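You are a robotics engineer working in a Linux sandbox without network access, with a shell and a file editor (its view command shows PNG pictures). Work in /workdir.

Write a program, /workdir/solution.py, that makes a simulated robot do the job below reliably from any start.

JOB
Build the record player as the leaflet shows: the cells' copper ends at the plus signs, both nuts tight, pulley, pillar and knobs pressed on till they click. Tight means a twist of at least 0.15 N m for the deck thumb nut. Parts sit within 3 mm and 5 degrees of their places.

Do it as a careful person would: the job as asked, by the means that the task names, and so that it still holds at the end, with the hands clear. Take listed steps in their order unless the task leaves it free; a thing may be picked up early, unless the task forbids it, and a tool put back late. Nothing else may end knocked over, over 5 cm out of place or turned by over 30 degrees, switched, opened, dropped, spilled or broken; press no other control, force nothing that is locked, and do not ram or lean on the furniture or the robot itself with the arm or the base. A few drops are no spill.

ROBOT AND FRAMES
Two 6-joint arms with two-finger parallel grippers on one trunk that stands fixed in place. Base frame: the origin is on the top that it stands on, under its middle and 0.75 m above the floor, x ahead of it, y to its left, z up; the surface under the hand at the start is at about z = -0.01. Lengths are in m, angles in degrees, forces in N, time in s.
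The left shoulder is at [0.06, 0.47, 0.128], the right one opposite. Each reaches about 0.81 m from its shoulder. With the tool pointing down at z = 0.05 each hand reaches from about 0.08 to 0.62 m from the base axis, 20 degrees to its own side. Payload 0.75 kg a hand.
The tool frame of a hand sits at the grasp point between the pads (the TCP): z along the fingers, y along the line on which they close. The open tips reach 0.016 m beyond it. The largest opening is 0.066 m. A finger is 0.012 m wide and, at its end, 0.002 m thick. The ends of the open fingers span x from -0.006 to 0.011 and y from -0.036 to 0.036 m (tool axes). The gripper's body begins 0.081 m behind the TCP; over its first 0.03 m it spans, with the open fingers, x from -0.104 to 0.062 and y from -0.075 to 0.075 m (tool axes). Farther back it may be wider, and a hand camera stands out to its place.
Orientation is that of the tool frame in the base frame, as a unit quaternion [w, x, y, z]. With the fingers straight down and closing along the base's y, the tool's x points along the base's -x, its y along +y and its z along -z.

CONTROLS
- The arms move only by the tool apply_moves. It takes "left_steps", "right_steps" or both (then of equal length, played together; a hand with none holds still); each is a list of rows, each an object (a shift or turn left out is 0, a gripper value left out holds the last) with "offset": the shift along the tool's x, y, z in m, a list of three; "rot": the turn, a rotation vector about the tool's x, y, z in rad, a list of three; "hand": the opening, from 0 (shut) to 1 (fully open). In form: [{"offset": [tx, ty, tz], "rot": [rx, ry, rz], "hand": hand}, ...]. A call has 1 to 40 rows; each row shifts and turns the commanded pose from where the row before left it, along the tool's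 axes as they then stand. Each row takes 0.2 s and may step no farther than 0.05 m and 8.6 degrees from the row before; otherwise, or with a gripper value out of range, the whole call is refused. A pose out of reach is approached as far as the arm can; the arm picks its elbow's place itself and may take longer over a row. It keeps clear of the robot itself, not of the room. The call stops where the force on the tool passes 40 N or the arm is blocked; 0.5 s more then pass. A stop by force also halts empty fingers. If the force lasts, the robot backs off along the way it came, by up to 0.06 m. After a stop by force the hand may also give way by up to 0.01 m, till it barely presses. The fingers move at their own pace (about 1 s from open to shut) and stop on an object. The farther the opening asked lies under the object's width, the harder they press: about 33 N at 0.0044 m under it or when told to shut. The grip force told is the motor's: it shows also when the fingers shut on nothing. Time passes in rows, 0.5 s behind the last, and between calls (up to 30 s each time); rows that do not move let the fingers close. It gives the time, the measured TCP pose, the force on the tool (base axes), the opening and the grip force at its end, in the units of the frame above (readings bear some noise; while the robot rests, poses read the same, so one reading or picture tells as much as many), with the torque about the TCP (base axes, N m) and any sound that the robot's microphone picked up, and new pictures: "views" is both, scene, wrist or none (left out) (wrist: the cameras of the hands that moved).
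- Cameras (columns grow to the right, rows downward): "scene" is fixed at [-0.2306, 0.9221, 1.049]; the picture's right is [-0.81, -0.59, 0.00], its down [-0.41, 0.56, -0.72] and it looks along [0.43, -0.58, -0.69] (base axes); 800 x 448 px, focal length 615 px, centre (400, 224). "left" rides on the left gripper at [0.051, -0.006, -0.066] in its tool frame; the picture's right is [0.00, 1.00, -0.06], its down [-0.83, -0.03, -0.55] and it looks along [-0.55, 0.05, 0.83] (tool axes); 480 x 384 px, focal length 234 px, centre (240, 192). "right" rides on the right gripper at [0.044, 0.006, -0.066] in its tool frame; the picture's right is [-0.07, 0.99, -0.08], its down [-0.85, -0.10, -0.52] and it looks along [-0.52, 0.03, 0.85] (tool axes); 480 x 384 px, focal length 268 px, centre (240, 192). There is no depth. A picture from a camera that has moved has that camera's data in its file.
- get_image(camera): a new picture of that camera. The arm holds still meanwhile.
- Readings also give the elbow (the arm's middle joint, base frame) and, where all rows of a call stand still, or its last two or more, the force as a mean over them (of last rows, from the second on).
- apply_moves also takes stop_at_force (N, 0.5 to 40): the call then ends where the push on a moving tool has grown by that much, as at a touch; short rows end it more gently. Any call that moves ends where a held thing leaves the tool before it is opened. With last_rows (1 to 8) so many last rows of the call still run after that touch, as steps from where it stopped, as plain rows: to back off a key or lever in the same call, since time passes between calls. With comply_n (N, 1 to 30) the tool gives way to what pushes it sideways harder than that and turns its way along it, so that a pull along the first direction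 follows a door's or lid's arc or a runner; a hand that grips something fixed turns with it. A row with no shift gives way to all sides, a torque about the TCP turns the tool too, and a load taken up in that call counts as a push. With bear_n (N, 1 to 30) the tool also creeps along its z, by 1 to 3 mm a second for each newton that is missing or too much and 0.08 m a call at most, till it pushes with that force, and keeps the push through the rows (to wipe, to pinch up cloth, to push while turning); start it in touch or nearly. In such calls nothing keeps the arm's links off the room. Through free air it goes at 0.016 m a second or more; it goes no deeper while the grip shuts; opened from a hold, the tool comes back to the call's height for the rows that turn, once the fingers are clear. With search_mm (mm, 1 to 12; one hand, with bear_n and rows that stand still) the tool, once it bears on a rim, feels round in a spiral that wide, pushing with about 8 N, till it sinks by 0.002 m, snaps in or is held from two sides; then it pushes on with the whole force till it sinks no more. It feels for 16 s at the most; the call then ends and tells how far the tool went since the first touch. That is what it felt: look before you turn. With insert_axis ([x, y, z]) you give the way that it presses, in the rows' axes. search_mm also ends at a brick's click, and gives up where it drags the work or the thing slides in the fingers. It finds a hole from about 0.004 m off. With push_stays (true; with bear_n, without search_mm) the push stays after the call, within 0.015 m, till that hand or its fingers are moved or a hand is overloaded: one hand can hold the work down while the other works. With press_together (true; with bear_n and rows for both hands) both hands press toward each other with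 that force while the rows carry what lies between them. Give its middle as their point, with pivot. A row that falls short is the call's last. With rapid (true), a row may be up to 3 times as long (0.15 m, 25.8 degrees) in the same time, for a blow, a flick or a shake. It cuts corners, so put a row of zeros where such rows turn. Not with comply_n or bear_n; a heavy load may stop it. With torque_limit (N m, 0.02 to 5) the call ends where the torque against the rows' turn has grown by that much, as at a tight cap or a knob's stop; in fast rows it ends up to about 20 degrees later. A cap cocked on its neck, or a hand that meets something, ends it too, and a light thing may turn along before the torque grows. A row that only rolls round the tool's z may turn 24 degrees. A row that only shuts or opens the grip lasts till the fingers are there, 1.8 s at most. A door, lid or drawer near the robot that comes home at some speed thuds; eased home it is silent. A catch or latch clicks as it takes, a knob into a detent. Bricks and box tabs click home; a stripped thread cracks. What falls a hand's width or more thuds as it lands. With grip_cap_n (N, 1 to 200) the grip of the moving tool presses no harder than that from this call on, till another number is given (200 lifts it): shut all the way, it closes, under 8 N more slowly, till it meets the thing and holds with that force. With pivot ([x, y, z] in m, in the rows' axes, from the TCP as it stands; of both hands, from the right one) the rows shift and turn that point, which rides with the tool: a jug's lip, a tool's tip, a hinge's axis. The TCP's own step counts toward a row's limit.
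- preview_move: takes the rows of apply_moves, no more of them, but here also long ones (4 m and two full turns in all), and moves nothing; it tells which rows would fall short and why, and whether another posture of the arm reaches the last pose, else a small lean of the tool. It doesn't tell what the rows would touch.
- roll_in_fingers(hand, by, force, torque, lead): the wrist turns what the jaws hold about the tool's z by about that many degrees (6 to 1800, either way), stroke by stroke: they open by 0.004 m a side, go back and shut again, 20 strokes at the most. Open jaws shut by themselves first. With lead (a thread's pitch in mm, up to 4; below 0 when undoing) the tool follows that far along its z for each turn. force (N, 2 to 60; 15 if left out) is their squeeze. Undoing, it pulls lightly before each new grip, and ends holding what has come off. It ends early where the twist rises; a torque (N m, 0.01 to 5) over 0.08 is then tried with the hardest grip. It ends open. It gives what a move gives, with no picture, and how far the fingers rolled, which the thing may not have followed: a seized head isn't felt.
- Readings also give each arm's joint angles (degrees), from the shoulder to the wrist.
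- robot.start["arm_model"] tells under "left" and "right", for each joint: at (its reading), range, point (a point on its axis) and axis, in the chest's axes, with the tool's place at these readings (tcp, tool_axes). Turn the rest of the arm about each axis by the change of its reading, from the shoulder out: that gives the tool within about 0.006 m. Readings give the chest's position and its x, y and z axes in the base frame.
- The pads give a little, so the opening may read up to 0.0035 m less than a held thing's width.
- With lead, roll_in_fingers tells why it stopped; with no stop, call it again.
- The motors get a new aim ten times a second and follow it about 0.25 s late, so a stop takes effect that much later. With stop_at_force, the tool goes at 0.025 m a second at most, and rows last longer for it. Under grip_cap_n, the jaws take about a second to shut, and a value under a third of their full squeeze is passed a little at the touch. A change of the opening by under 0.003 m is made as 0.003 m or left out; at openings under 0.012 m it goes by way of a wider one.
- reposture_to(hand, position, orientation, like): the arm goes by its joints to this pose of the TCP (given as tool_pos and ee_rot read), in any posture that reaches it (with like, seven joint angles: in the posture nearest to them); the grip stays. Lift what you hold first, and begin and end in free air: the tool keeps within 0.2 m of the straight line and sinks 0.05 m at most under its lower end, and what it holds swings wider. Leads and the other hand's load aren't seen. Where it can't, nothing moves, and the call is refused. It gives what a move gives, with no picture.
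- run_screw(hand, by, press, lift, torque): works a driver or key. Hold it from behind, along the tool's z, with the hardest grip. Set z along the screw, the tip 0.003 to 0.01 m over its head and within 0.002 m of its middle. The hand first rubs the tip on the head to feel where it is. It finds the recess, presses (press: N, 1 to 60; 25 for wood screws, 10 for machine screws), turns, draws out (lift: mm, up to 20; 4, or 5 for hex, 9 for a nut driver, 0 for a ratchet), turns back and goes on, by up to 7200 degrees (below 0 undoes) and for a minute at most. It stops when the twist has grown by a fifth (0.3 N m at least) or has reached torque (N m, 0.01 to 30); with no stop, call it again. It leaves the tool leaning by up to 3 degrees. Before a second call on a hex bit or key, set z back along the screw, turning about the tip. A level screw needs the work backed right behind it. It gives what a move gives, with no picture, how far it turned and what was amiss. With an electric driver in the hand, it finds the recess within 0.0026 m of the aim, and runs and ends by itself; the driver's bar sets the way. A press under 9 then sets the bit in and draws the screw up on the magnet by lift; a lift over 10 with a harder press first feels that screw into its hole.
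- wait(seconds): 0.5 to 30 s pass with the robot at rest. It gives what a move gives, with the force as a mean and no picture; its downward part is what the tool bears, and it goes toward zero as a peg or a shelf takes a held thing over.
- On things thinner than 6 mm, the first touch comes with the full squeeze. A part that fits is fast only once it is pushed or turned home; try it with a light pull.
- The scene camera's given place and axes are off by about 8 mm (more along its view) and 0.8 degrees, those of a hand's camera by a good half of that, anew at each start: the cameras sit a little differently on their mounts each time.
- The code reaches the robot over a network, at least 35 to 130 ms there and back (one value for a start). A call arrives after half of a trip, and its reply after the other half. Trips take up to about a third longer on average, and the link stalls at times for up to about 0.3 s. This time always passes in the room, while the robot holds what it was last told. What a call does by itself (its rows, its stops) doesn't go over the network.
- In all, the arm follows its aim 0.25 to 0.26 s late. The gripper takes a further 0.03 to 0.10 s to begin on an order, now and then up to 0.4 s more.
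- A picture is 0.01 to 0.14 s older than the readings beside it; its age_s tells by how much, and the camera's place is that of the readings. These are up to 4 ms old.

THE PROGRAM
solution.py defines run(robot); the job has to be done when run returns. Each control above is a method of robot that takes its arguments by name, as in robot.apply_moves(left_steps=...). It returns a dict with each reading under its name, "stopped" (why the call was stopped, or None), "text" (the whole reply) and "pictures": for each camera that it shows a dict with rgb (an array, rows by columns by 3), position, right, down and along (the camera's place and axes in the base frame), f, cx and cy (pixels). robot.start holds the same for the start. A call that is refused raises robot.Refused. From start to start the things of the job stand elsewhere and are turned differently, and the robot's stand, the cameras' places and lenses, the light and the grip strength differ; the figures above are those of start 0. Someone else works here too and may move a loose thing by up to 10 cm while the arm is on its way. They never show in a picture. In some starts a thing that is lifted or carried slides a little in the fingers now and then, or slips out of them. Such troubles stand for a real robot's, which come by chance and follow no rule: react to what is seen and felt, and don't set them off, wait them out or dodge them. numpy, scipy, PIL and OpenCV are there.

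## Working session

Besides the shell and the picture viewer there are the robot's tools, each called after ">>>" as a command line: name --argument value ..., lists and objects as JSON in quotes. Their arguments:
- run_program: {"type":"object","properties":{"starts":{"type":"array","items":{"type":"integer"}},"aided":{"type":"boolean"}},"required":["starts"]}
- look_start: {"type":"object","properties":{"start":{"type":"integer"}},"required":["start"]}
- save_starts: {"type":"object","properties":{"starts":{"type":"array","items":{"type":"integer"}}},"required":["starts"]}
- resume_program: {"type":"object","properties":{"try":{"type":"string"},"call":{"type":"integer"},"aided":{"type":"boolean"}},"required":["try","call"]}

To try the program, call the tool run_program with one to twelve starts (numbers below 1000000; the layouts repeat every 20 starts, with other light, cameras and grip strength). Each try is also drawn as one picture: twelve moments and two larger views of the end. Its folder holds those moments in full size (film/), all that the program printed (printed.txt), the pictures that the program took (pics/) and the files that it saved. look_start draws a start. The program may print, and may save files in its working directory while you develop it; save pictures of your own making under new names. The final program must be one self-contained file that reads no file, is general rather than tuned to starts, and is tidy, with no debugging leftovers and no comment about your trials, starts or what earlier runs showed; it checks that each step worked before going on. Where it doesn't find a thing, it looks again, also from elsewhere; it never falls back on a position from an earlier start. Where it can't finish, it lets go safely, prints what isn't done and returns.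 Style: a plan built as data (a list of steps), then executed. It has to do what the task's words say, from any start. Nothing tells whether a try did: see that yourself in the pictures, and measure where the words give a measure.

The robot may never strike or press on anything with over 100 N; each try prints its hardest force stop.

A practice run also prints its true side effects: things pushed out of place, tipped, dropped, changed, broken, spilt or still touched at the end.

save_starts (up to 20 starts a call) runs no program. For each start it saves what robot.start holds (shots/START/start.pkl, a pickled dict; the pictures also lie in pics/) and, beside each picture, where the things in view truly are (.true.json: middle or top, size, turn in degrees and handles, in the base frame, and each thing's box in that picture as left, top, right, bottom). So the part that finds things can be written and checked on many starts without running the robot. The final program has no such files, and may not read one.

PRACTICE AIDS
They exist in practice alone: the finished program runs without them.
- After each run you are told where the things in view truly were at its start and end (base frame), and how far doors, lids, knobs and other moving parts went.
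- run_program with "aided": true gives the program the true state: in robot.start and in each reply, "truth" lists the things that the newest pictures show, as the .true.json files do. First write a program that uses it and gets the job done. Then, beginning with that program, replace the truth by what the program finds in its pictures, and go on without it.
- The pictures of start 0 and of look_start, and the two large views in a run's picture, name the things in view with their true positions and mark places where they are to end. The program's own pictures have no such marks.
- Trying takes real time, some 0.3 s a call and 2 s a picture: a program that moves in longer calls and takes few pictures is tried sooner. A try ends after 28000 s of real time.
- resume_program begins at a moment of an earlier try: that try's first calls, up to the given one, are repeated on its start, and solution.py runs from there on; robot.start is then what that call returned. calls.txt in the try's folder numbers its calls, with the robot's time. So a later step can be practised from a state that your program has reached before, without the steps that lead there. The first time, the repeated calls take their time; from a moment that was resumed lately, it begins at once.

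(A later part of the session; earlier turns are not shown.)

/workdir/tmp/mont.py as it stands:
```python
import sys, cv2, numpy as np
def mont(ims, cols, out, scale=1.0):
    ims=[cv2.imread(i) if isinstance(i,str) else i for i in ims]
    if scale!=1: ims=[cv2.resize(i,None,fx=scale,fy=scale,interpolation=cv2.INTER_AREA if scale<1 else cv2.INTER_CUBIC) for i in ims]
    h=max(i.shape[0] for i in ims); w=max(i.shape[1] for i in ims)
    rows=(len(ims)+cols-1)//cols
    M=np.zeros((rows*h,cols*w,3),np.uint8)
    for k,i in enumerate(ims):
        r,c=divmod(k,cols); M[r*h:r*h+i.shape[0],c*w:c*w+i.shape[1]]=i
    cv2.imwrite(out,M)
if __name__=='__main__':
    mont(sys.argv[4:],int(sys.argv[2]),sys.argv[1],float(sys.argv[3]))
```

```bash
cd /workdir && cat src/70_handle.py
```

```text
# ---------------------------------------------------------------------------
# Looking for parts, taking them up and setting them down
# ---------------------------------------------------------------------------

# Hand poses about an arm's own shoulder: bearing toward the middle, radius, height, roll and lean.
PARKED = (-5, 0.23, 0.24, 0, 0)
SURVEY = ((40, 0.36, 0.22, 0, 10), (62, 0.47, 0.19, -50, 10), (68, 0.44, 0.19, 10, -10), (80, 0.35, 0.21, 25, -10),
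          (85, 0.26, 0.19, -80, -5), (72, 0.22, 0.21, -5, -15), (52, 0.31, 0.19, 110, -5), (35, 0.21, 0.21, 0, -12),
          (22, 0.30, 0.19, -110, -5), (5, 0.23, 0.20, 30, -5), (0, 0.36, 0.21, -15, -5), (5, 0.48, 0.19, 75, -5),
          (12, 0.48, 0.19, -10, -5), (26, 0.40, 0.20, 0, -10), (42, 0.44, 0.20, -110, -10),
          (55, 0.42, 0.20, 115, -10), (50, 0.52, 0.16, 5, 5), (52, 0.36, 0.16, -25, 25))


def posture(arm, bearing, radius, height, roll, lean):
    yaw = -arm.side * bearing * DEG
    place = np.r_[arm.chain.shoulder[:2] + radius * np.array([np.cos(yaw), np.sin(yaw)]), height]
    return arm.chain.joints(pose(place, leaning(yaw - arm.side * roll * DEG, lean * DEG)))


class Handler:
    """Both arms and the scene; one arm works at a time."""

    def __init__(self, robot):
        self.arms = [Arm(robot, name) for name in HANDS]
        self.scene = None
        for arm in self.arms:
            arm.confirm_aim()

    def survey(self):
        """Pictures of the whole workplace, from well above it."""
        views = []
        for arm in self.arms:
            self.park(arm)
        for arm in self.arms:
            for station in SURVEY:
                arm.go([posture(arm, *station)], opening=FULL_OPENING, rest=1)
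                views.append(arm.picture())
            self.park(arm)
        return views

    def park(self, arm):
        goal = posture(arm, *PARKED)
        if abs(goal - arm.joints).max() > 3 * DEG:
            arm.go(way_to(self.scene, arm, goal) if self.scene else [goal])

    def travel(self, arm, tool, **options):
        for other in self.arms:
            if other is not arm:
                self.park(other)
                other.sure_of_aim = False
        arm.go(way_to(self.scene, arm, nearest_reach(arm, tool)), rest=1, **options)
        arm.confirm_aim()

    def look_at(self, points, standoff, count):
        """Pictures of the points from several sides, by the arm that is better placed."""
        options = [(viewpoints(self.scene, arm, points, standoff, count), arm) for arm in self.arms if not arm.held]
        chosen, arm = min(options, key=lambda option: sum(cost - 50 for cost, _ in option[0])
                          + 4 * norm(option[1].tool[:3, 3] - points.mean(0)))
        views = []
        for _, tool in chosen:
            self.travel(arm, tool, opening=FULL_OPENING)
            views.append(arm.picture())
        if not views:
            raise Trouble("no hand camera gets near enough")
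        return views

    def inspect(self, part, expected=lambda: ()):
        """Measure how a part lies; if it is not there any more, look for it."""
        scene, size = self.scene, norm(np.ptp(part.shape.edges[:, :3], axis=0))
        for _ in range(3):
            sides = 4 if part.kind is KNOB and part.pose[2, 2] < 0.9 else 2
            views = self.look_at(part.corners, min(0.055 + 0.4 * size, 0.15), sides)
            if part.kind not in OUTLINES and scene.plate.distance(part.middle[None])[0] < 0.035:
                scene.sight(scene.plate, views)
            if scene.measure(part, views, expected()):
                return
            self.seek(part)
        raise Trouble(f"the {part.kind.name} cannot be made out")

    def seek(self, part):
        """Find a part again: first round its last place, then everywhere."""
        scene, last = self.scene, part.middle
        last[2] = scene.ground(last)
        views = self.look_at(last + 0.06 * CROSS, 0.17, 4)
        if not scene.find_again(part, views, last, 0.16) and not scene.find_again(part, views + self.survey()):
            raise Trouble(f"the {part.kind.name} is lost")

    def follow_up(self, arm, part, height_doubt=0.5):
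        """Correct the place of a part under the open hand, as that hand sees it."""
        def fit_from(start):
            trust = trusting(start, np.multiply((1.2, 1.2, height_doubt), MM), np.radians([0.3, 0.3, 2]))
            return fit_shape(part.shape, views, start, trust, (7, 5, 3, 2), self.scene.around(part.middle, part))

        views = [arm.picture()]
        fits = [fit_from(part.pose)] + [fit_from(shifted(part.pose, shift)) for shift in 3 * MM * CROSS]
        fit = max(fits, key=lambda fit: fit.support + 0.15 * (fit is fits[0]))
        if fit.support < (0.2 if part.kind is TONE_ARM else 0.35):
            raise Trouble(f"the {part.kind.name} is not where it was")
        part.pose = fit.pose

    def hover(self, arm, part, hold, grip):
        self.travel(arm, shifted(part.pose @ grip, HOVER * EZ), opening=hold.width * self.scene.unit + PLAY)
        self.follow_up(arm, part)

    def pick(self, arm, part, hold, grip):
        self.hover(arm, part, hold, grip)
        arm.slide(shifted(part.pose @ grip, 10 * MM * EZ), pace=0.4)
        arm.creep(shifted(part.pose @ grip, 4 * MM * EZ))
        arm.settle(part.pose @ grip, np.multiply((1.8, 1.8, 1.2), MM))
        if not arm.shut_on(hold.width * self.scene.unit):
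            raise Trouble(f"the fingers missed the {part.kind.name}")
        arm.held, arm.hold, arm.grip = part, hold, inverse(arm.tool) @ part.pose
        arm.grip[1, 3] -= apply(arm.grip, np.multiply(hold.middle, self.scene.unit))[1]

    def has_lost(self, arm):
        return arm.opening < arm.hold.width * self.scene.unit - 4.5 * MM

    def check_grip(self, arm, view):
        """Measure how the part sits in the fingers, where it may have slid."""
        if self.has_lost(arm):
            raise Trouble(f"the {arm.held.kind.name} has slipped out")

        def fit_from(start, shift, spin):
            trust = trusting(arm.grip, np.multiply(shift, MM), np.radians(spin))
            return fit_shape(arm.held.shape, views, start, trust, (5, 4, 3, 2))

        views, across = [view.seen_from(view.tool)], unit(np.cross(EY, BETWEEN_PADS - arm.mount[:3, 3]))
        steady = fit_from(arm.grip, (1, 0.2, 0.3), (0.5, 1, 0.5))
        fits = [fit_from(shifted(arm.grip, slide * MM * across), (2, 0.2, 2), (0.5, 3, 0.5))
                for slide in (-7, -4.5, -2, 2, 4.5, 7)]
        fits = [fit for fit in fits if abs((fit.pose - arm.grip)[:3, 3] @ across) > 1.5 * MM]
        if not arm.held.kind.is_round:
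            fits += [fit_from(turned(arm.grip, turn(axis * spin * DEG), BETWEEN_PADS), (2, 0.2, 1), (0.5, 3, 3))
                     for axis in (EY, EZ) for spin in (-10, -6, -3, 3, 6, 10)]
        arm.grip = max([steady] + fits, key=lambda fit: fit.support + 0.1 * (fit is steady)).pose

    def best_turn(self, arm, poses, leave, easy_lean=25 * DEG):
        """Of these poses for the held part, and all their turns if it is round, the one that suits the arm best."""
        part = arm.held
        poses = np.array([where @ pose(rotation=spin) for where in poses
                          for spin in about(2, SPINS if part.kind.is_round else SPINS[:1])])
        costs = tool_costs(self.scene, arm, poses @ inverse(arm.grip), arm.opening + PLAY, self.scene.all_but(part),
                           leave, easy_lean)
        return poses[cheapest(costs, f"the hand cannot bring the {part.kind.name} there")]

    def let_go(self, arm, leave=0.02 * EZ):
        """Take the strain off the part, open the fingers and draw back."""
        arm.held.pose = arm.tool @ arm.grip
        arm.held = None
        arm.creep(arm.tool)
        arm.fingers(arm.hold.width * self.scene.unit + PLAY)
        arm.slide(shifted(arm.tool, leave), pace=0.4)

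    def put_down(self, arm, where):
        where = self.best_turn(arm, [where], 0.012 * EZ)
        self.travel(arm, shifted(where @ inverse(arm.grip), HOVER * EZ))
        self.check_grip(arm, arm.picture())
        arm.slide(shifted(where @ inverse(arm.grip), 4 * MM * EZ), pace=0.4)
        arm.advance(shifted(where @ inverse(arm.grip), -5 * MM * EZ), -EZ)
        self.let_go(arm)

    def free_hands(self):
        """After trouble: put back what a hand still carries, and let go of anything else."""
        for arm in self.arms:
            if arm.held and self.has_lost(arm):
                part, where, arm.held = arm.held, arm.tool @ arm.grip, None
                part.pose = resting(part.shape, where[:3, :3], np.r_[where[:2, 3], self.scene.ground(where[:3, 3])])
            if arm.held:
                self.put_down(arm, arm.held.pose)
            elif arm.squeeze > 3:
                arm.fingers(arm.opening + PLAY)
```

```bash
cd /workdir && cat src/80_steps.py
```

```text
# ---------------------------------------------------------------------------
# The plan, and how its steps are carried out
# ---------------------------------------------------------------------------

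@dataclass(frozen=True, eq=False)
class Joint:
    """How a part goes into its seat."""
    touch: float        # the push with which it is felt in (N)
    push: float         # the push with which it is seated (N)
    beyond: float       # how far past its seat the hand may aim
    proofs: int = 0     # how often it is tried for its click or its twist, though it looks home


LOOSE, THREAD = Joint(TOUCH, TOUCH, 4 * MM), Joint(TOUCH, TOUCH, 4 * MM, 3)
SNUG, CLICK = Joint(TOUCH, 2 * TOUCH, 1.5 * MM), Joint(TOUCH, FIRM, 4 * MM, 3)
SIDEWAYS = Joint(0, 0, -1.2 * MM)


@dataclass(frozen=True)
class Step:
    what: str
    kind: Kind
    base: Kind                  # what it goes on
    seat: tuple                 # where its origin ends, in the base's frame (mm)
    depth: float                # how far it goes from its first touch to its seat (mm)
    entry: float                # how far it must sink under a light touch to count as having found its way in
    fit: Joint
    axis: tuple = (0, 0, 1)     # the part's z in the base's frame
    out: tuple = (0, 0, 1)      # the side from which it comes


PLAN = [
    Step("speaker in its ring", SPEAKER, CASE, (*SPEAKER_AXIS, FLOOR), 6, 3, LOOSE),
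    Step("motor in its ring", MOTOR, CASE, (*MOTOR_AXIS, FLOOR), 8, 4.5, LOOSE),
    Step("first cell, copper end at the plus sign", CELL, CASE, (*HOLDERS[0], 22.3), 11, 0, SNUG, (1, 0, 0)),
    Step("second cell, copper end at the plus sign", CELL, CASE, (*HOLDERS[1], 22.3), 11, 0, SNUG, (1, 0, 0)),
    Step("deck over the studs", DECK, CASE, (0, 0, DECK_TOP), 16.5, 11, LOOSE),
    Step("first nut tight", NUT, DECK, (*STUDS[0], 0), 12.2, 4.5, THREAD),
    Step("second nut tight", NUT, DECK, (*STUDS[1], 0), 12.2, 4.5, THREAD),
    Step("pillar pressed in", PILLAR, DECK, (*PILLAR_AXIS, -10), 10, 3, CLICK),
    Step("pulley pressed on", PULLEY, MOTOR, (0, 0, 44), 9, 3, CLICK),
    Step("first knob pressed on", KNOB, DECK, (*KNOB_SHAFTS[0], 3), 9, 3, CLICK),
    Step("second knob pressed on", KNOB, DECK, (*KNOB_SHAFTS[1], 3), 9, 3, CLICK),
    Step("idler on its pin", IDLER, DECK, (*IDLER_AXIS, 5), 9.5, 5, LOOSE),
    Step("platter on its boss", PLATTER, DECK, (*PLATTER_AXIS, 5.4), 10, 6, LOOSE),
    Step("tone arm on the pillar and in its rest", TONE_ARM, DECK, (*PILLAR_AXIS, 16.2), 14, 4.5, LOOSE,
         (0, -0.02, 1)),
    Step("counterweight on the tone arm", WEIGHT, TONE_ARM, (0, 16, TUBE_HEIGHT), 18.4, 8, SIDEWAYS,
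         (0, 1, 0), (0, 1, 0)),
]

PITCH = 1.0 * MM        # of the studs' thread
TIGHT = 0.15            # N m
IDLE_TWIST = 0.12       # what the wrist's own friction adds to a twist, till it is measured


def rolled(tool, roll):
    """The tool turned about the line from the wrist to the point between the pads."""
    return tool @ turned(np.eye(4), turn(unit(BETWEEN_PADS + WRIST_TO_TCP * EZ) * roll), BETWEEN_PADS)


class Builder(Handler):

    def __init__(self, robot):
        super().__init__(robot)
        self.done = {}      # each part that is home, and its step

    def find_kit(self, plan):
        views = self.survey()
        self.scene = Scene(self.arms, views)
        self.scene.discover([step.kind for step in plan if step.kind is not DECK] + [STAND], views)

    def base(self, step):
        return next(part for part in self.scene.built if part.kind is step.base)

    def way_out(self, step):
        return self.base(step).pose[:3, :3] @ step.out

    def seats(self, step, part):
        """The poses at which the part may end."""
        seat = self.base(step).pose @ pose(np.multiply(step.seat, self.scene.unit), swing(EZ, step.axis))
        return [seat, upside_down(part.shape, seat)] if step.kind.two_way else [seat]

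    def way_left(self, step, part, where):
        return apply(where - self.seats(step, part)[0], part.shape.middle) @ self.way_out(step)

    def near_seat(self, step, part):
        """Poses on the way into the seat, if the part is thought to be about there."""
        poses = [shifted(self.seats(step, part)[0], rise * MM * self.way_out(step))
                 for rise in np.arange(0, step.depth, 3.5)]
        return poses if norm(apply(poses[0], part.shape.middle) - part.middle) < 0.04 else []

    def rise(self, step, part):
        """How far the part stands out of its seat; None unless it is squarely on its way in."""
        seat, out = max(self.seats(step, part), key=lambda seat: seat[:3, 2] @ part.pose[:3, 2]), self.way_out(step)
        if part.kind.is_round:
            seat = pose(seat[:3, 3], swing(part.pose[:3, 2], seat[:3, 2]) @ part.pose[:3, :3])
        offsets = apply(part.pose - seat, part.shape.edges[:, :3])
        along = offsets @ out
        square = norm(offsets - np.outer(along, out)).max() < 5 * MM and np.ptp(along) < 5 * MM
        return along.mean() if square and -4 * MM < along.mean() < (step.depth - 1) * self.scene.unit else None

    def choose(self, step):
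        scene = self.scene
        loose = [part for part in scene.parts if part.kind is step.kind and part not in scene.built]
        loose = loose or scene.discover([step.kind], self.survey())
        if not loose:
            raise Trouble(f"no {step.kind.name} was found")
        return min(loose, key=lambda part: norm(part.middle - self.seats(step, part)[0][:3, 3]))

    def carry_out(self, step):
        """Look at the part and do what it needs next, till it is seen or felt to be home."""
        scene, part = self.scene, self.choose(step)
        finish = {SNUG: self.tamp, CLICK: self.tamp, THREAD: self.screw_down}.get(step.fit, self.push_home)
        troubles, proofs, rise = 0, 0, None
        for _ in range(14):
            try:
                if troubles >= 2 and rise is None:
                    troubles = 0
                    self.seek(part)
                self.inspect(part, lambda: self.near_seat(step, part))
                rise = self.rise(step, part)
                if rise is None:
                    home, proofs = self.bring(step, part), 0
                else:
                    home = rise < 1.8 * MM and proofs >= step.fit.proofs or finish(step, part)
                    proofs += 1
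                if home:
                    part.pose = self.seats(step, part)[0]
                    scene.built.append(part)
                    self.done[part] = step
                    for arm in self.arms:
                        arm.setbacks.clear()
                    return
            except Trouble as trouble:
                print(f"{step.what}: {trouble}; looking again")
                troubles += 1
                for arm in self.arms:
                    arm.setbacks.append(arm.joints)
                self.free_hands()
                self.inspect(scene.plate)
        raise Trouble(f"the {step.kind.name} would not go home")

    def mend(self):
        """Press home again whatever was heard to pop loose."""
        clicked = [part for part, step in self.done.items() if step.fit is CLICK]
        places = [arm.pops.pop() for arm in self.arms for _ in list(arm.pops)]
        for part in {min(clicked, key=lambda part: norm(part.middle - place)) for place in places if clicked}:
            self.inspect(self.scene.plate)
            if not any(self.tamp(self.done[part], part) for _ in range(2)):
                print(f"The {part.kind.name} was pressed again, but did not click.")

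    def bring(self, step, part):
        """Take the part one leg of its way: to its seat, or to a place for a new grip. Tells whether it clicked."""
        scene, leave = self.scene, (step.depth + 3) * MM * self.way_out(step)
        easy_lean = (10 if step.fit is THREAD else 25) * DEG
        costs = np.min([[grip_costs(scene, arm, part, seat, leave, easy_lean) for arm in self.arms]
                        for seat in self.seats(step, part)], 0)
        costs[:, [hold.spare for hold in part.kind.holds]] = np.inf
        arm, hold, grip, rest = route(scene, self.arms, part, costs)
        self.pick(arm, part, hold, grip)
        if rest is not None:
            return self.put_down(arm, rest)
        heard = arm.clicks
        self.insert(arm, step, self.best_turn(arm, self.seats(step, part), leave, easy_lean))
        self.press(arm, step)
        return step.fit is CLICK and arm.clicks > heard

    def insert(self, arm, step, seat):
        """Bring the held part before its seat, line it up by sight and feel it in."""
        scene, base, out = self.scene, self.base(step), self.way_out(step)
        seat = inverse(base.pose) @ shifted(seat, step.depth * scene.unit * out)

        def mouth(gap=0.0):
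            return shifted(base.pose @ seat @ inverse(arm.grip), gap * out)

        self.travel(arm, shifted(mouth(5 * MM), 0.03 * EZ))
        for spread in (None, 1.0 * MM, 1.4 * MM, 2.0 * MM):
            view = arm.picture()
            self.check_grip(arm, view)
            if not scene.sight(scene.plate, [view]) and step.kind not in (DECK, PLATTER) and not spread:
                raise Trouble("the case is not where it was")
            if base is not scene.plate:
                scene.sight(base, [view])
            if spread:
                arm.slide(mouth(3 * MM), pace=0.4)
                if self.feel_in(arm, mouth(), step, spread):
                    return
            arm.slide(mouth(7 * MM), pace=0.4, rest=1)
        raise Trouble(f"the {step.kind.name} did not find its seat")

    def feel_in(self, arm, mouth, step, spread):
        """Try the likeliest places round the mouth; tells whether the part sank in."""
        way = -self.way_out(step)
        across = swing(EZ, way)[:, :2]
        spots = np.array(list(itertools.product(np.arange(-20, 21) * 0.25 * MM, repeat=2)))
        chance, drift = np.exp(-0.5 * (norm(spots) / spread) ** 2), np.zeros(2)
        for _ in range(8):
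            spot = spots[chance.argmax()]
            line = shifted(mouth, across @ (spot - drift))
            arm.settle(shifted(line, -2.5 * MM * way), 2 * MM)
            arm.creep(line)
            landed = (arm.tool - mouth)[:3, 3] @ across
            arm.creep(shifted(line, abs(step.fit.beyond) * way))
            if arm.advance(shifted(line, step.entry * MM * way), way, step.fit.touch) <= 0:
                return True
            drift = np.clip(drift + 0.3 * (landed - spot), -1.5 * MM, 1.5 * MM)
            for tried in (landed, (arm.tool - mouth)[:3, 3] @ across):
                chance *= 1 - 0.6 * np.exp(-2 * (norm(spots - tried) / spread) ** 2)
        return False

    def press(self, arm, step):
        """Push the held part home and let go."""
        way, left = -self.way_out(step), self.way_left(step, arm.held, arm.tool @ arm.grip)
        with suppress(Resisted):
            arm.advance(shifted(arm.tool, (left + step.fit.beyond) * way), way, step.fit.push)
        self.let_go(arm)

    def grip_in_place(self, part, easy_lean):
        return cheapest_grip(self.arms, part, [grip_costs(self.scene, arm, part, part.pose, easy_lean=easy_lean * DEG)
                                               for arm in self.arms])

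    def push_home(self, step, part):
        arm, hold, grip = self.grip_in_place(part, 25)
        self.pick(arm, part, hold, grip)
        self.press(arm, step)

    def tamp(self, step, part):
        """Press on the part with a fingertip on each side of its middle; tells whether it clicked as it should."""
        def touching(rotation, gap=0.0):
            lowest = PAD_MIDDLE - 0.9 * PAD_HALF * np.clip(rotation[2, 0] / (4 * DEG), -1, 1) * abs(part.pose[2, 2])
            return pose(part.middle + (top + gap) * EZ - rotation @ (lowest, 0, FINGERTIP), rotation)

        scene, heights = self.scene, np.arange(0, 40, 0.25) * MM
        opening = 0.45 * part.kind.holds[0].width * scene.unit
        column = part.middle + opening / 2 * scene.plate.pose[:3, 0] + np.outer(heights, EZ)
        top = max(heights[thing.distance(column) < 0].max(initial=0) for thing in [part] + scene.built)
        rotations = leaning(SPINS, PITCHES[abs(PITCHES) < 40 * DEG, None]).reshape(-1, 3, 3)
        tools = np.array([touching(rotation, 3 * MM) for rotation in rotations])
        costs = [tool_costs(scene, arm, tools, opening, scene.all_but(part), HOVER * EZ, 8 * DEG)
                 + 20 * (rotations[:, :, 0] @ part.pose[:3, 2]) ** 2 for arm in self.arms]
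        hand, index = cheapest(costs, f"no hand can press on the {part.kind.name}")
        arm, rotation = self.arms[hand], rotations[index]
        self.travel(arm, touching(rotation, 15 * MM), opening=0.045)
        if part in scene.built:
            scene.sight(scene.plate, [arm.picture()])
        else:
            self.follow_up(arm, part)
        arm.fingers(opening)
        arm.slide(touching(rotation, 5 * MM), pace=0.4)
        arm.settle(touching(rotation, 2.5 * MM), np.multiply((1, 1, 3), MM))
        goal, heard = touching(rotation, -self.way_left(step, part, part.pose) - step.fit.beyond), arm.clicks
        with suppress(Resisted):
            arm.advance(goal, -EZ, HARD if step.fit is CLICK else FIRM)
        arm.slide(shifted(arm.tool, HOVER * EZ), pace=0.4)
        return step.fit is CLICK and arm.clicks > heard

    def stroke(self, arm, centre):
        """Tool poses of the longest free clockwise turn with this point between the pads."""
        wrist, pads = apply(arm.tool, -WRIST_TO_TCP * EZ), apply(arm.tool, BETWEEN_PADS)
        tool = shifted(turned(arm.tool, swing(pads - wrist, centre - wrist), pads), centre - pads)
        rolls = np.radians(np.arange(-160, 161, 20)) - arm.joints[5]
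        tools = np.array([rolled(tool, roll) for roll in rolls])
        gaps = self.scene.clearance(tools, hand_spheres(arm, FULL_OPENING), []).min(1)
        nearest = abs(rolls).argmin()
        spans = ndimage.label(gaps >= min(gaps[nearest], 5 * MM))[0]
        return tools[spans == spans[nearest]]

    def take_nut(self, arm, nut, width):
        """Turn the open hand back and grip the nut; returns the tool poses of the next stroke."""
        path = arm.joints_for(self.stroke(arm, nut.middle + 2 * MM * EZ))
        arm.follow(path[path[:, 5] < max(arm.joints[5], path[0, 5] + DEG)][::-1], rapid=True, rest=1)
        self.follow_up(arm, nut, 0.2)
        tools = self.stroke(arm, nut.middle + MM * EZ)
        arm.settle(tools[0], 1.5 * MM)
        if not arm.shut_on(width):
            raise Trouble("the fingers missed the nut")
        arm.relax()
        return tools

    def screw_down(self, step, nut):
        """Run the nut down stroke by stroke, and tighten it; tells whether it is tight."""
        arm, hold, grip = self.grip_in_place(nut, 4)
        self.hover(arm, nut, hold, grip)
        arm.slide(shifted(nut.pose @ grip, 2 * MM * EZ), pace=0.4)
        width, idle_twists, twist, wanted = hold.width * self.scene.unit, [IDLE_TWIST], 0.0, 1.6 * TIGHT
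        for _ in range(16):
            tools = self.take_nut(arm, nut, width)
            left, start = max(self.way_left(step, nut, nut.pose), 0), arm.joints[5]
            tools[:, 2, 3] -= np.linspace(0, min(left, PITCH * len(tools) / 18), len(tools))
            if left > 2 * PITCH and twist < TIGHT / 2 and self.runs_free(arm, tools, np.median(idle_twists)):
                idle_twists.append(arm.twist)
            else:
                twist = self.tighten(arm, nut, arm.joints_for(tools[-1])[5], np.median(idle_twists))
                wanted = max(wanted - 0.15 * TIGHT * (twist > TIGHT / 2), 1.1 * TIGHT)
            nut.pose = shifted(nut.pose, -min(PITCH * (arm.joints[5] - start) / (2 * np.pi), left) * EZ)
            arm.creep(arm.tool)
            arm.fingers(width + PLAY)
            if twist > wanted:
                break
        arm.slide(shifted(arm.tool, HOVER * EZ), pace=0.4)
        self.inspect(self.scene.plate)
        return twist > wanted and self.way_left(step, nut, nut.pose) < 2.5 * MM

    def runs_free(self, arm, tools, idle_twist):
        """Make a quick stroke; tells whether nothing resisted."""
        try:
            arm.follow(arm.joints_for(tools), rapid=True, torque_limit=0.06)
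        except Resisted:
            return False
        return arm.twist < idle_twist + TIGHT / 2

    def tighten(self, arm, nut, last_roll, idle_twist):
        """Turn on step by step, finely where the nut may be down, while the pads stay on it; returns its twist."""
        twists, fine_steps = [0.0, 0.0], 0
        while fine_steps < 18 and np.mean(sorted(twists)[-2:]) < 1.7 * TIGHT and arm.aim[5] < last_roll:
            fine_steps = fine_steps + 1 if len(twists) < 6 or max(twists[-6:]) > TIGHT / 2 else 0
            roll = (2.5 if fine_steps else 6) * DEG
            aim = shifted(rolled(arm.chain.tool(arm.aim), roll), -PITCH * roll / (2 * np.pi) * EZ)
            arm.send([arm.chain.joints(aim)])
            twists.append(arm.twist - idle_twist)
            if abs(apply(inverse(arm.tool), nut.middle)[0] - PAD_MIDDLE) > 0.6 * PAD_HALF:
                break
        return np.mean(sorted(twists)[-2:])


def run(robot):
    builder, left = Builder(robot), list(PLAN)
    try:
        builder.find_kit(PLAN)
        while left:
            builder.carry_out(left[0])
            builder.mend()
            print("Done:", left.pop(0).what)
    except Trouble as trouble:
        print(f"Gave up: {trouble}. Not done:", "; ".join(step.what for step in left))
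    with suppress(Trouble):
        builder.free_hands()
    for arm in builder.arms:
        with suppress(Trouble):
            builder.park(arm)
```

```bash
cd /workdir && bash dev/lg.sh 029/49 9 80 220; cat dev/lg.sh; cat dev/selfc4.py; cat dev/selfc5.py
```

```text
STEP 9 first knob pressed on call 1087 t 1514.0 real 3267
  measure knob  0.50 moved [0.2 -0.5 -0.4] tilt 0 pic 130
    follow [0.1 0.7 -0.3] 0.26 pic 131
   TEXT right hand out of reach, approached as far as the arm can: row 3 (row 3: the arm would meet the robot's body; short by 0.004 m and 0.0 degrees)
>> first knob pressed on: out of the right arm's reach; looking again
  measure deck  0.67 moved [-0.3 -0.2 0.3] tilt 0 pic 133
  measure knob  0.56 moved [-0.5 -1.3 -0.3] tilt 0 pic 135
>> first knob pressed on: out of the right arm's reach; looking again
  measure deck  0.67 moved [0.1 0.3 0.1] tilt 0 pic 137
  find_again knob True moved [0.6 1.2 1.0] pic 141
  measure knob  0.50 moved [-0.2 -0.5 -0.3] tilt 0 pic 143
>> first knob pressed on: out of the right arm's reach; looking again
  measure deck  0.68 moved [0.0 -0.2 -0.1] tilt 0 pic 145
  measure knob  0.48 moved [0.1 0.0 0.5] tilt 0 pic 147
    follow [-0.0 0.5 -0.2] 0.19 pic 148
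>> first knob pressed on: out of the right arm's reach; looking again
  measure deck  0.68 moved [0.3 0.0 0.1] tilt 0 pic 150
  find_again knob True moved [-0.0 -0.2 0.1] pic 154
  measure knob  0.51 moved [-0.3 -0.4 -0.2] tilt 0 pic 156
>> first knob pressed on: out of the right arm's reach; looking again
  measure deck  0.70 moved [-0.3 -0.1 -0.1] tilt 0 pic 158
  measure knob  0.51 moved [-0.1 -0.1 -0.3] tilt 0 pic 160
    follow [0.4 0.7 -0.2] 0.26 pic 161
>> first knob pressed on: out of the right arm's reach; looking again
  measure deck  0.68 moved [0.1 0.1 0.0] tilt 0 pic 163
  find_again knob True moved [-0.1 -0.3 0.7] pic 167
  measure knob  0.49 moved [-0.1 -0.2 -0.0] tilt 0 pic 169
>> first knob pressed on: out of the right arm's reach; looking again
  measure deck  0.69 moved [-0.0 0.0 -0.2] tilt 0 pic 171
  measure knob  0.47 moved [-0.2 -0.2 -0.2] tilt 0 pic 173
>> first knob pressed on: out of the right arm's reach; looking again
  measure deck  0.68 moved [-0.1 0.1 0.1] tilt 0 pic 175
  find_again knob True moved [0.1 1.0 0.1] pic 179
  measure knob  0.46 moved [-0.4 -1.4 -0.2] tilt 0 pic 181
>> first knob pressed on: out of the right arm's reach; looking again
  measure deck  0.68 moved [0.1 -0.3 -0.1] tilt 0 pic 183
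  measure knob  0.55 moved [0.2 0.5 -0.0] tilt 0 pic 185
    follow [0.7 0.5 -0.2] 0.27 pic 186
>> first knob pressed on: out of the right arm's reach; looking again
  measure deck  0.68 moved [0.0 0.2 0.1] tilt 0 pic 188
  find_again knob True moved [-0.4 0.2 0.4] pic 192
  measure knob  0.48 moved [-0.4 -1.3 -0.4] tilt 0 pic 194
>> first knob pressed on: out of the right arm's reach; looking again
  measure deck  0.69 moved [0.1 0.1 0.2] tilt 0 pic 196
  measure knob  0.55 moved [-0.5 0.2 -0.0] tilt 0 pic 198
>> first knob pressed on: out of the right arm's reach; looking again
  measure deck  0.69 moved [-0.1 -0.1 -0.1] tilt 0 pic 200
  find_again knob True moved [0.9 1.0 0.5] pic 204
  measure knob  0.45 moved [-0.3 -1.2 -0.4] tilt 0 pic 206
>> first knob pressed on: out of the right arm's reach; looking again
  measure deck  0.68 moved [0.1 -0.0 -0.0] tilt 0 pic 208
  measure knob  0.53 moved [-0.2 0.4 0.0] tilt 0 pic 210
>> first knob pressed on: out of the right arm's reach; looking again
  measure deck  0.69 moved [-0.3 0.2 0.1] tilt 0 pic 212
>> Gave up: the knob would not go home. Not done: first knob pressed on; second knob pressed on; idler on its pin; platter on its boss; tone arm on the pillar and in its rest; counterweight on the tone arm
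END 1305 t 2165.1 cpu 261
#!/bin/bash
# lg.sh run/start step [maxlines] [width]
r=${1%/*}; s=${1#*/}
sed -n "/^STEP $2 /,/^STEP $(($2+1)) /p" /workdir/runs/${r}_start$s/out.txt | awk '/^      [cn]/{printf "%s; ", substr($0,9); next}{print}' | head -${3:-40} | cut -c1-${4:-700}
import pickle,sys,re
sys.path.insert(0,'dev')
from core import *
from scipy.optimize import least_squares
d=[x for x in pickle.load(open('runs/027_start29/prev.pkl','rb')) if "robot's body" in x[3]]
print(len(d))
ch=Chain((0,0,0.128))
O=np.array([x[0] for x in d]); Q=np.array([x[1] for x in d]); A=np.array([x[2] for x in d])
T=ch.tool(Q)
if __name__=='__main__':
  for i in np.lexsort((A[:,1],O)):
    if O[i]<.04 and (abs(A[i,3])<25 or abs(A[i,3])>150): print(O[i],np.round(A[i]*(1,1000,1,1,1000)),np.round(np.degrees(Q[i])))
import sys; sys.path.insert(0,'dev')
from selfc4 import *
def pts(x,y,z): return [np.einsum('nij,nj->ni',T[:,:3,:3],np.c_[x+0*O,s*(O/2+y),z+0*O])+T[:,:3,3] for s in (1,-1)]
def cyl(P,R,top):
    g=np.c_[norm(P[:,:2])-R,P[:,2]-top]; return norm(np.maximum(g,0))+np.minimum(g.max(1),0)
def m1(p):
    x,y,z,R,top,th=p
    return np.min([cyl(P,R,top) for P in pts(x,y,z)],0)-th
def m2(p):
    return np.minimum(m1(p[:6]),m1((*p[6:9],*p[3:5],p[9])))
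ok=A[:,2]<5
rng=np.random.default_rng(0)
for model,p0 in ((m1,[0,10,-20,90,70,30]),(m2,[0,0,0,90,70,30,5,10,-50,45])):
    best=min((least_squares(lambda p:model(p/1000)[ok]*1000,np.array(p0)+rng.normal(size=len(p0))*8,loss='soft_l1',f_scale=3) for _ in range(20)),key=lambda r:r.cost)
    g=model(best.x/1000)*1000
    print(best.x.round(1),np.percentile(g[ok],(0,5,25,50,75,95,100)).round(1),np.percentile(g[~ok],(0,5,25,50,75,95,100)).round(1))
for i in np.argsort(A[:,0]):
    if abs(g[i])>7: print(O[i],np.round(A[i]*(1,1000,1,1,1000)),np.round(np.degrees(Q[i])),g[i].round())
```

```bash
cd /workdir && cat body.py; cat dev/harness.py; cat dev/log.py; cat full.py; cat dev/core.py
```

```text
def run(robot):
    b=Builder(robot); arm=b.arms[1]; rng=np.random.default_rng(1); out=[]
    for opening in (0.066,0.032):
        arm.go([posture(arm,30,0.26,0.12,0,0)],opening=opening,rest=3)
        for k in range(130):
            bearing,z,lean=rng.uniform(0,100),rng.uniform(0.005,0.11),rng.uniform(-40,15)
            roll=rng.uniform(-170,170) if k%2 else rng.choice([rng.uniform(-25,25),rng.uniform(150,170),rng.uniform(-170,-150)])
            yaw=bearing*DEG
            def tool(r):
                return pose(np.r_[arm.chain.shoulder[:2]+r*np.array([np.cos(yaw),np.sin(yaw)]),z],leaning(yaw,lean*DEG)@about(2,roll*DEG))
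            lo,hi=0.08,0.208; why=''
            for _ in range(7):
                r=(lo+hi)/2; q=arm.chain.joints(tool(r))
                P=arm.chain.tool(np.vstack([np.linspace(arm.aim,np.r_[arm.aim[:5],q[5]],4),np.linspace(np.r_[arm.aim[:5],q[5]],q,4)[1:]]))
                rows=[dict(offset=s[:3].tolist(),rot=s[3:].tolist()) for s in (to_twist(inverse(a)@c) for a,c in zip(P,P[1:]))]
                rep=robot.preview_move(right_steps=rows)
                if 'short' in rep['text']: lo=r; why=rep['text']
                else: hi=r
            out.append((opening,arm.chain.joints(tool((lo+hi)/2)),(bearing,z,lean,roll,(lo+hi)/2),why))
    pickle.dump(out,open('prev.pkl','wb')); print(len(out))
import pickle, time
np.set_printoptions(precision=2,suppress=True,linewidth=200)
def say(*a):
    with open('out.txt','a') as f: print(*a,file=f)
def restore(arms,d):
    sc=Scene.__new__(Scene); s=d['unit']/MM; sc.unit=d['unit']; K={k.name:k for k in KINDS+(CASE,DECK)}
    sc.shapes={k:k.build(Shape(s,max(2.0,k.mark[3]/20))) for k in KINDS}
    sc.parts=[Thing(K[n],sc.shapes.get(K[n]) or K[n].build(Shape(s)),p) for n,p in d['parts']]; sc.case,sc.deck=sc.parts[:2]
    sc.board=Thing(BOARD,BOARD.build(Shape(s)),d['board']); sc.table=sc.board.pose[2,3]-12*sc.unit
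    L=Shape(); L.solids=d['leaf'][0]; sc.fixtures=[sc.board,Thing(None,L,d['leaf'][1]),robot_body(arms)]
    sc.palette=Palette.__new__(Palette); sc.palette.odds=d['odds'].astype(np.float32); sc.palette.grey={}
    for a in arms: a.zero_error,a.stand_error,a.wrist_error,a.mount,sc.palette.grey[a]=d['arms'][a.name]
    sc.clutter=d.get('clutter'); sc.built=[sc.parts[i] for i in d.get('built',[0])]
    sc.outlooks={}
    for a in arms:
        o=a.opening; a.opening=FULL_OPENING; v=HandView(a,a.robot.start['pictures'][a.name]); a.opening=o; sc.outlooks[a]=v.seen_from(v.tool)
    return sc
_send=Arm.send
def send(self,aims,*a,**k):
    q0,a0=self.joints,self.aim
    try: _send(self,aims,*a,**k)
    finally:
        with open('moves.pkl','ab') as f: pickle.dump((self.name,q0,a0,np.array(aims),self.joints,self.force,self.torque,self.opening,self.squeeze,k),f)
Arm.send=send
def keep(tag,view,**extra):
    with open('views.pkl','ab') as f: pickle.dump(dict(tag=tag,hand=view.arm.name,rgb=view.rgb,f=view.focal,pose=view.pose,tool=view.tool,free=view.free,opening=view.opening,**extra),f)
def dump(sc,arms):
    return dict(built=[sc.parts.index(p) for p in sc.built],arms={a.name:(a.zero_error,a.stand_error,a.wrist_error,a.mount,sc.palette.grey[a]) for a in arms},clutter=sc.clutter.astype(np.float32),unit=sc.unit,board=sc.board.pose,leaf=(sc.fixtures[1].shape.solids,sc.fixtures[1].pose),parts=[(p.kind.name,p.pose) for p in sc.parts],odds=sc.palette.odds.astype(np.float16))
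import sys
CTX=dict(ref=None,tag='',n=0,t=0,b=None,pic=-1)
def mm(v): return '['+' '.join('%.1f'%x for x in np.ravel(v)/MM)+']'
def nn(v): return '['+' '.join('%.1f'%x for x in np.ravel(v))+']'
class Tap:
    def __init__(s,r): s.r=r; s.start=r.start; s.Refused=r.Refused
    def __getattr__(s,k):
        def f(**a):
            CTX['n']+=1; rep=getattr(s.r,k)(**a); CTX['t']=rep.get('t',CTX['t'])
            if rep.get('truth'): CTX['truth']=rep['truth']
            if k!='get_image':
                odd=[l for l in rep['text'].splitlines() if not l.startswith(('left_','right_','left joints','right joints','chest','t:','truth','{','Moved','Done','moved'))and l.strip()]
                for l in odd:
                    key=''.join(c for c in l if not c.isdigit())
                    if 'heard' in l.lower() or 'click' in l or rep['stopped'] or key not in CTX: say('   TEXT',l.replace('; the commanded pose is now the measured one','')[:200]); CTX[key]=1
            return rep
        return f
def wrapm(cls,name,after=None,before=None):
    old=getattr(cls,name)
    def f(*a,**k):
        s=None
        try: s=before(*a,**k) if before else None
        except Exception as e: say('HOOK',name,repr(e))
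        r=old(*a,**k)
        try: after and after(s,r,*a,**k)
        except Exception as e: say('HOOK',name,repr(e))
        return r
    setattr(cls,name,f)
_fit=fit_shape
def fit_shape(*a,**k):
    CTX['fit']=r=_fit(*a,**k); CTX['best']=max(CTX.get('best',0),r.support); return r
_rec=recognise
def recognise(*a,**k):
    r=_rec(*a,**k); CTX['score']=r[0]; return r
def _pic(s,v,arm):
    b=CTX['b']; CTX['pic']+=1
    keep(CTX['tag'],v,joints=v.joints,held=arm.held and arm.held.kind.name,grip=arm.grip,truth=CTX.get('truth'),unit=b.scene and b.scene.unit,parts=b.scene and [(p.kind.name,p.pose) for p in b.scene.parts])
wrapm(Arm,'picture',_pic)
def _nudge(s,r,arm,aims,force):
    if CTX['ref'] is not None: say('      c',mm(arm.tool[:3,3]-CTX['ref'][:3,3]),('+' if np.ndim(aims)==1 else '')+'%.0f'%norm(force),'%.0f'%arm.force[2])
wrapm(Arm,'nudge',_nudge)
def _b(self,arm,mouth,*a): CTX['ref']=mouth; CTX['pecks']=0
wrapm(Arm,'advance',lambda s,r,*a:CTX.update(pecks=CTX.get('pecks',0)+1))
wrapm(Builder,'feel_in',lambda s,r,self,arm,mouth,*a:say('  IN' if r else '  NOT IN','pecks',CTX['pecks'],'at',mm(arm.tool[:3,3]-mouth[:3,3]),'lean %.0f'%(angle(mouth[:3,2],-EZ)/DEG)),_b)
def _adv0(arm,*a):
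    if CTX['ref'] is None: CTX['ref']=arm.tool
    return arm.tool,arm.clicks
def _adv1(s,r,arm,goal,way,limit=TOUCH):
    if sys._getframe(2).f_code.co_name in ('press','tamp'): say('  bore',limit,'click' if arm.clicks>s[1] else '','went %.1f left %.1f F %.0f'%((arm.tool-s[0])[:3,3]@way/MM,r/MM,-arm.force@way))
wrapm(Arm,'advance',_adv1,_adv0)
wrapm(Handler,'travel',None,lambda *a,**k:CTX.update(ref=None))
wrapm(Scene,'measure',lambda s,r,self,part,*a:say('  measure',part.kind.name,'' if r else 'FAILED','%.2f'%(CTX['best'] if part.kind in OUTLINES else CTX['score']),'moved',mm(part.middle-s),'tilt %.0f'%(angle(part.pose[:3,2],EZ)/DEG),'pic',CTX['pic']),lambda self,part,*a:(CTX.update(best=0),part.middle)[1])
wrapm(Scene,'find_again',lambda s,r,self,part,*a:say('  find_again',part.kind.name,r,'moved',mm(part.middle-s),'pic',CTX['pic']),lambda self,part,*a:part.middle)
wrapm(Builder,'rise',lambda s,r,self,step,part:r is not None and (say('  rise %.1f'%(r/MM)),tell(self,part.kind.name)))
wrapm(Handler,'follow_up',lambda s,r,self,arm,part,*a:say('    follow',mm(part.middle-s),'%.2f'%CTX['fit'].support,'pic',CTX['pic']),lambda self,arm,part,*a:part.middle)
wrapm(Handler,'pick',lambda s,r,self,arm,part,hold,grip:say('  picked',arm.name,'lean %.0f'%(angle(arm.tool[:3,2],-EZ)/DEG),'off',mm((arm.grip@grip)[:3,3]),'w %.1f/%.1f %.0fN'%(arm.opening/MM,hold.width*self.scene.unit/MM,arm.squeeze)))
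wrapm(Handler,'put_down',None,lambda self,arm,where:say('  put down at',mm(where[:3,3]),'tilt %.0f'%(angle(where[:3,2],EZ)/DEG)))
wrapm(Handler,'check_grip',lambda s,r,self,arm,view:say('    grip moved',mm(apply(arm.grip,np.multiply(arm.hold.middle,self.scene.unit))-apply(s,np.multiply(arm.hold.middle,self.scene.unit))),nn(rotvec(arm.grip[:3,:3]@s[:3,:3].T)/DEG),'pic',CTX['pic']),lambda self,arm,view:arm.grip)
wrapm(Scene,'sight',lambda s,r,self,th,views:say('    sight',th.kind.name,'%.2f'%CTX['fit'].support,mm(apply(th.pose@inverse(s)-np.eye(4),views[0].tool[:3,3]))),lambda self,th,views:th.pose)
def _step(self,step):
    CTX['tag']=step.what; say('STEP',PLAN.index(step),step.what,'call',CTX['n'],'t',CTX['t'],'real %d'%(time.time()-CTX.setdefault('t0',time.time())))
    d=dump(self.scene,self.arms)
    if 'dumped' in CTX: del d['odds'],d['clutter']
    CTX['dumped']=1
    with open('states.pkl','ab') as f: pickle.dump(dict(d,step=PLAN.index(step),call=CTX['n']),f)
wrapm(Builder,'carry_out',None,_step)
_send2=Arm.send
def send(self,aims,*a,**k):
    try: _send2(self,aims,*a,**k)
    finally:
        if 'torque_limit' in k or CTX.get('tightening'): say('      n roll %.1f twist %.2f'%(self.joints[5]/DEG,self.twist),nn(self.force),'w%.1f %.0fN'%(self.opening/MM,self.squeeze),mm(apply(self.tool,BETWEEN_PADS)))
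Arm.send=send
wrapm(Builder,'tighten',lambda s,r,self,arm,nut,last,idle,*a:(say('  tighten %.2f idle %.2f'%(r,idle),'after %.0f deg'%((arm.joints[5]-s)/DEG),'x %.1f w %.1f'%((apply(inverse(arm.tool),nut.middle)[0]-PAD_MIDDLE)/MM,arm.opening/MM)),CTX.update(tightening=0)),lambda self,arm,*a:(CTX.update(tightening=1),arm.joints[5])[1])
wrapm(Handler,'__init__',None,lambda self,r:CTX.update(b=self))
def print(*a,file=None,_p=print):
    if file: _p(*a,file=file)
    else: say('>>',*a)
def which_start(robot):
    return next(n for n in range(20) if np.allclose(pickle.load(open(f'/workdir/shots/{n}/start.pkl','rb'))['left_tool_pos'],robot.start['left_tool_pos'],atol=3e-4))
def tell(b,name,arm=None):
    if arm: arm.picture()
    T=CTX.get('truth') or []; c=[t for t in T if 'case' in t['name']] or CTX.get('case'); CTX['case']=c
    for t in T:
        if t['name'].endswith({'knob':'cap','deck':'plate','idler':'wheel'}.get(name,name)) and c and norm(np.subtract(t['centre'],c[0]['centre']))<.16:
            M=inverse(pose(np.r_[c[0]['centre'][:2],c[0]['foot_top_z'][0]],turn(EZ*c[0]['yaw']*DEG)))
            say('  truth',name,nn(apply(M,t['centre'])/b.scene.unit),'tilt',t['tilt'],'yaw',t['yaw'],'case',c[0]['centre'][:2],c[0]['yaw'])
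_run=run
def run(robot):
    _run(Tap(robot)); say('END',CTX['n'],'t',CTX['t'],'cpu %d'%time.process_time())
import glob,sys,pickle,json,time,os
sys.path[:0]=['/workdir/tmp']
from mont import mont
for f in sorted(glob.glob('/workdir/src/*.py')): exec(compile(open(f).read(),f,'exec'),globals())
np.set_printoptions(precision=2,suppress=True,linewidth=200)
def truth(st):
    seen={}
    for c in ['scene','left','right']:
        for t in json.load(open(f'/workdir/shots/{st%20}/pics/000_{c}.true.json'))['things']: seen[(t['name'],tuple(t['centre']))]=t
    return list(seen.values())
def overlay(view,items,size=None,k=2,flip=True,pad=1.25,others=(),dots=True):
    pts=[]
    for sh,T in items:
        i,p,n,w=visible_outline(view,sh,T,others); pts.append(view.project(apply(T,p)))
    H,W=view.rgb.shape[:2]
    if size and len(pts[0]):
        lo,hi=pts[0].min(0),pts[0].max(0); c=(lo+hi)/2; k=size/((hi-lo).max()*pad+6); out=(size,size)
    elif size: c=np.array([W-1,H-1])/2; k=size/W; out=(size,size)
    else: c=np.array([W-1,H-1])/2; out=(int(W*k),int(H*k))
    s=-k if flip else k; o=(np.array(out)-1)/2-s*c
    src=view.rgb[...,::-1].copy(); src[...,0]=np.where(view.free>0,src[...,0],src[...,0]//2+60)
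    im=cv2.warpAffine(src,np.array([[s,0,o[0]],[0,s,o[1]]]),out,flags=cv2.INTER_CUBIC)
    for P,col in zip(pts if dots else [],itertools.cycle([(0,255,0),(255,0,255),(255,255,0),(0,128,255)])):
        for u in P*s+o: cv2.circle(im,tuple((u*16).astype(int)),14,col,-1,cv2.LINE_AA,4)
    return im
class FakeRobot:
    def preview_move(s,**k): pass
    def __init__(s,st): s.start=pickle.load(open(f'/workdir/shots/{st}/start.pkl','rb'))
def load_survey(st):
    rb=FakeRobot(st); arms={h:Arm(rb,h) for h in HANDS}; views=[]
    f=sorted(glob.glob(f'/workdir/runs/*_start{st}/survey.pkl'))[-1]
    for h,q,o,p,t in pickle.load(open(f,'rb')):
        a=arms[h]; a.joints,a.opening=q,o
        v=HandView(a,p); v.given=pose(p['position'],np.transpose([p['right'],p['down'],p['along']])); views.append(v)
    return rb,arms,views
def load_cal(st):
    rb,arms,views=load_survey(st); c,pts=pickle.load(open(f'/workdir/tmp/cal{st}.pkl','rb'))
    for h in HANDS: arms[h].zero_error,arms[h].mount=c[h]
    for v in views: v.place()
    return rb,arms,views,pts
def ortho(views,z,step=.0015,x=(.68,0),y=(.56,-.56),far=.45):
    g=np.stack(np.meshgrid(np.arange(*x,-step),np.arange(*y,-step),[z],indexing='ij'),-1)[:,:,0].astype(np.float32); S=[]
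    for v in views:
        u=v.project(g); im=sample(v.rgb,u).astype(np.float16); im[(lookup(v.free,u)==0)|(norm(g-v.pose[:3,3])>far)]=np.nan; S.append(im)
    S=np.sort(np.array(S),0); n=np.isfinite(S).sum(0)
    return np.nan_to_num(np.take_along_axis(S,(n//2)[None],0)[0]).astype(np.uint8)[...,::-1].copy()
NAMES={'record player case':CASE,'deck plate':DECK,'turntable motor':MOTOR,'small loudspeaker':SPEAKER,'baby cell':CELL,'idler wheel':IDLER,'turntable platter':PLATTER,'tone arm':TONE_ARM,'counterweight':WEIGHT,'deck thumb nut':NUT,'motor pulley':PULLEY,'tone arm pillar':PILLAR,'push-on control cap':KNOB}
def truth_map(T,case):
    c=[t for t in T if t['name']=='record player case'][0]
    return case@inverse(pose(np.r_[c['centre'][:2],c['foot_top_z'][0]],turn(EZ*c['yaw']*DEG)))
def records(f):
    out=[]
    with open(f,'rb') as h:
        while True:
            try: out.append(pickle.load(h))
            except EOFError: return out
def as_view(r):
    v=View(r['rgb'],r['f'],(240,192),r['pose']); v.free=r['free']; return v
KN={k.name:k for k in KINDS+(CASE,DECK)}
def misfits(views,plates):
    out=[]
    for v in views:
        o=[]
        for th in plates:
            i,p,n,w=visible_outline(v,th.shape,th.pose,[x for x in plates[:2] if x is not th],5)
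            if len(p)>8:
                off,cl=find_edges(v,v.project(apply(th.pose,p)),n,5); o.append((n,off,cl*w))
        x=np.zeros(2)
        if o:
            n,off,w=(np.concatenate(c) for c in zip(*o))
            for k in range(6):
                W=w/(1+((off-n@x)/1)**2)**2; x=np.linalg.solve(n.T@(n*W[:,None])+np.eye(2)*.3,n.T@(W*off))
        out.append(norm(x))
    return np.array(out)
```

```bash
cd /workdir && cat dev/show.py dev/mv.py dev/t_route.py; python3 dev/show.py 3 400 029/49:129 029/49:130 029/49:131:knob 029/49:138 029/49:139 029/49:140; python3 dev/mv.py 029/49 1087 1130 | cut -c1-220
```

```text
exec(open('/workdir/dev/core.py').read())
# usage: show.py cols size  run:pic[:kind] ...   (kind: crop on that part; "-" no overlay)
import functools
@functools.cache
def recs(r): return records(glob.glob(f'/workdir/runs/{r.split("/")[0]}_start{r.split("/")[1]}/views.pkl')[0])
def draw(spec,size):
    r,n,*k=spec.split(':'); R=recs(r)[int(n)]; v=as_view(R); v.rgb=(255*(v.rgb/255)**.7).astype(np.uint8); k=k[0] if k else ''
    items=[(nm,KN[nm].build(Shape(R['unit']/MM)),p) for nm,p in R['parts'] or []]
    if R['held']: items.insert(0,(R['held'],KN[R['held']].build(Shape(R['unit']/MM)),R['tool']@R['grip']))
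    items.sort(key=lambda i:(not i[0].startswith(k.strip('-+') or '?'),norm(apply(i[2],i[1].middle)-R['tool'][:3,3])))
    it=[i[1:] for i in items]
    if k.endswith('+'): return cv2.putText(overlay(v,[i[1:] for i in items if i[0].startswith(k[:-1])][:1],k=size/384),spec,(3,14),0,.45,(0,255,255))
    if k.strip('-'): it=it[:1]
    if k.strip('-'):
        im=overlay(v,it,size,pad=1.7,dots='-' not in k)
    else: im=overlay(v,it,k=size/384,dots='-' not in k)
    return cv2.putText(im,spec,(3,14),0,.45,(0,255,255))
if __name__=='__main__': mont([draw(s,int(sys.argv[2])) for s in sys.argv[3:]],int(sys.argv[1]),'/workdir/tmp/a.png')
exec(open('/workdir/dev/core.py').read())
r=sys.argv[1].split('/'); M=records(f'/workdir/runs/{r[0]}_start{r[1]}/moves.pkl')
rb=FakeRobot(int(r[1])%20); A={h:Arm(rb,h) for h in HANDS}
if len(sys.argv)>2:
    for i in range(int(sys.argv[2]),int(sys.argv[3])):
        n,q0,a0,aims,q,F,T,o,s,k=M[i]
        a=A[n]; aim=aims[-1] if len(aims) else a0
        print(i,n[0],len(aims),'q',np.round(q/DEG,1),'aim-q',np.round((aim+a.sag(q)-q)/DEG,1),'p',np.round(a.chain.tool(q)[:3,3]/MM,1),'F',np.round(F),'%.1f'%(o/MM))
else:
    for i,(n,q0,a0,aims,q,F,T,o,s,k) in enumerate(M):
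        aim=aims[-1] if len(aims) else a0; d=(aim+A[n].sag(q)-q)/DEG
        if abs(d[:5]).max()>2.5: print(i,n[0],np.round(d,1),end='; ')
exec(open('/workdir/dev/core.py').read()); exec(open('/workdir/dev/harness.py').read())
class Dry(Builder):
    def pick(s,arm,part,hold,grip):
        arm.held,arm.grip,arm.opening=part,inverse(grip),hold.width*s.scene.unit-.0015; s.s+='%s%d'%(arm.name[0],angle((part.pose@grip)[:3,2],-EZ)/DEG+.5)
    def to(s,arm,w): s.s+='>%d'%(angle((w@inverse(arm.grip))[:3,2],-EZ)/DEG+.5); arm.held.pose=w; arm.held=None
    def put_down(s,arm,w): s.to(arm,s.best_turn(arm,[w],.012*EZ))
    def insert(s,arm,step,w): s.to(arm,w)
    def press(s,*a): s.ok=True
for st in map(int,sys.argv[1:]):
    rb=FakeRobot(st); b=Dry.__new__(Dry); b.arms=A=[Arm(rb,h) for h in HANDS]; sc=b.scene=restore(A,pickle.load(open(f'/workdir/tmp/scene{st}.pkl','rb'))); o=[]; t0=time.time()
    for step in PLAN:
        if not [p for p in sc.parts if p.kind is step.kind and p not in sc.built]: continue
        part=b.choose(step); b.s=''
        try:
            for k in range(4):
                b.ok=False; b.bring(step,part)
                if b.ok: break
            if step.fit is THREAD: a,h,g=b.grip_in_place(part,4); b.s+='(%s%d)'%(a.name[0],angle((part.pose@g)[:3,2],-EZ)/DEG+.5)
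        except Trouble as e: b.s+='!!'+str(e)+str(part.pose[:3,2:].T)
        for a in A: a.held=None
        part.pose=b.seats(step,part)[0]; sc.built.append(part)
        if b.s[1:]!='0>0': o.append(step.kind.name[:3]+':'+b.s)
    print(st,'%ds'%(time.time()-t0),*o)Traceback (most recent call last):
  File "/workdir/dev/mv.py", line 6, in <module>
    n,q0,a0,aims,q,F,T,o,s,k=M[i]
                             ~^^^
IndexError: list index out of range
```

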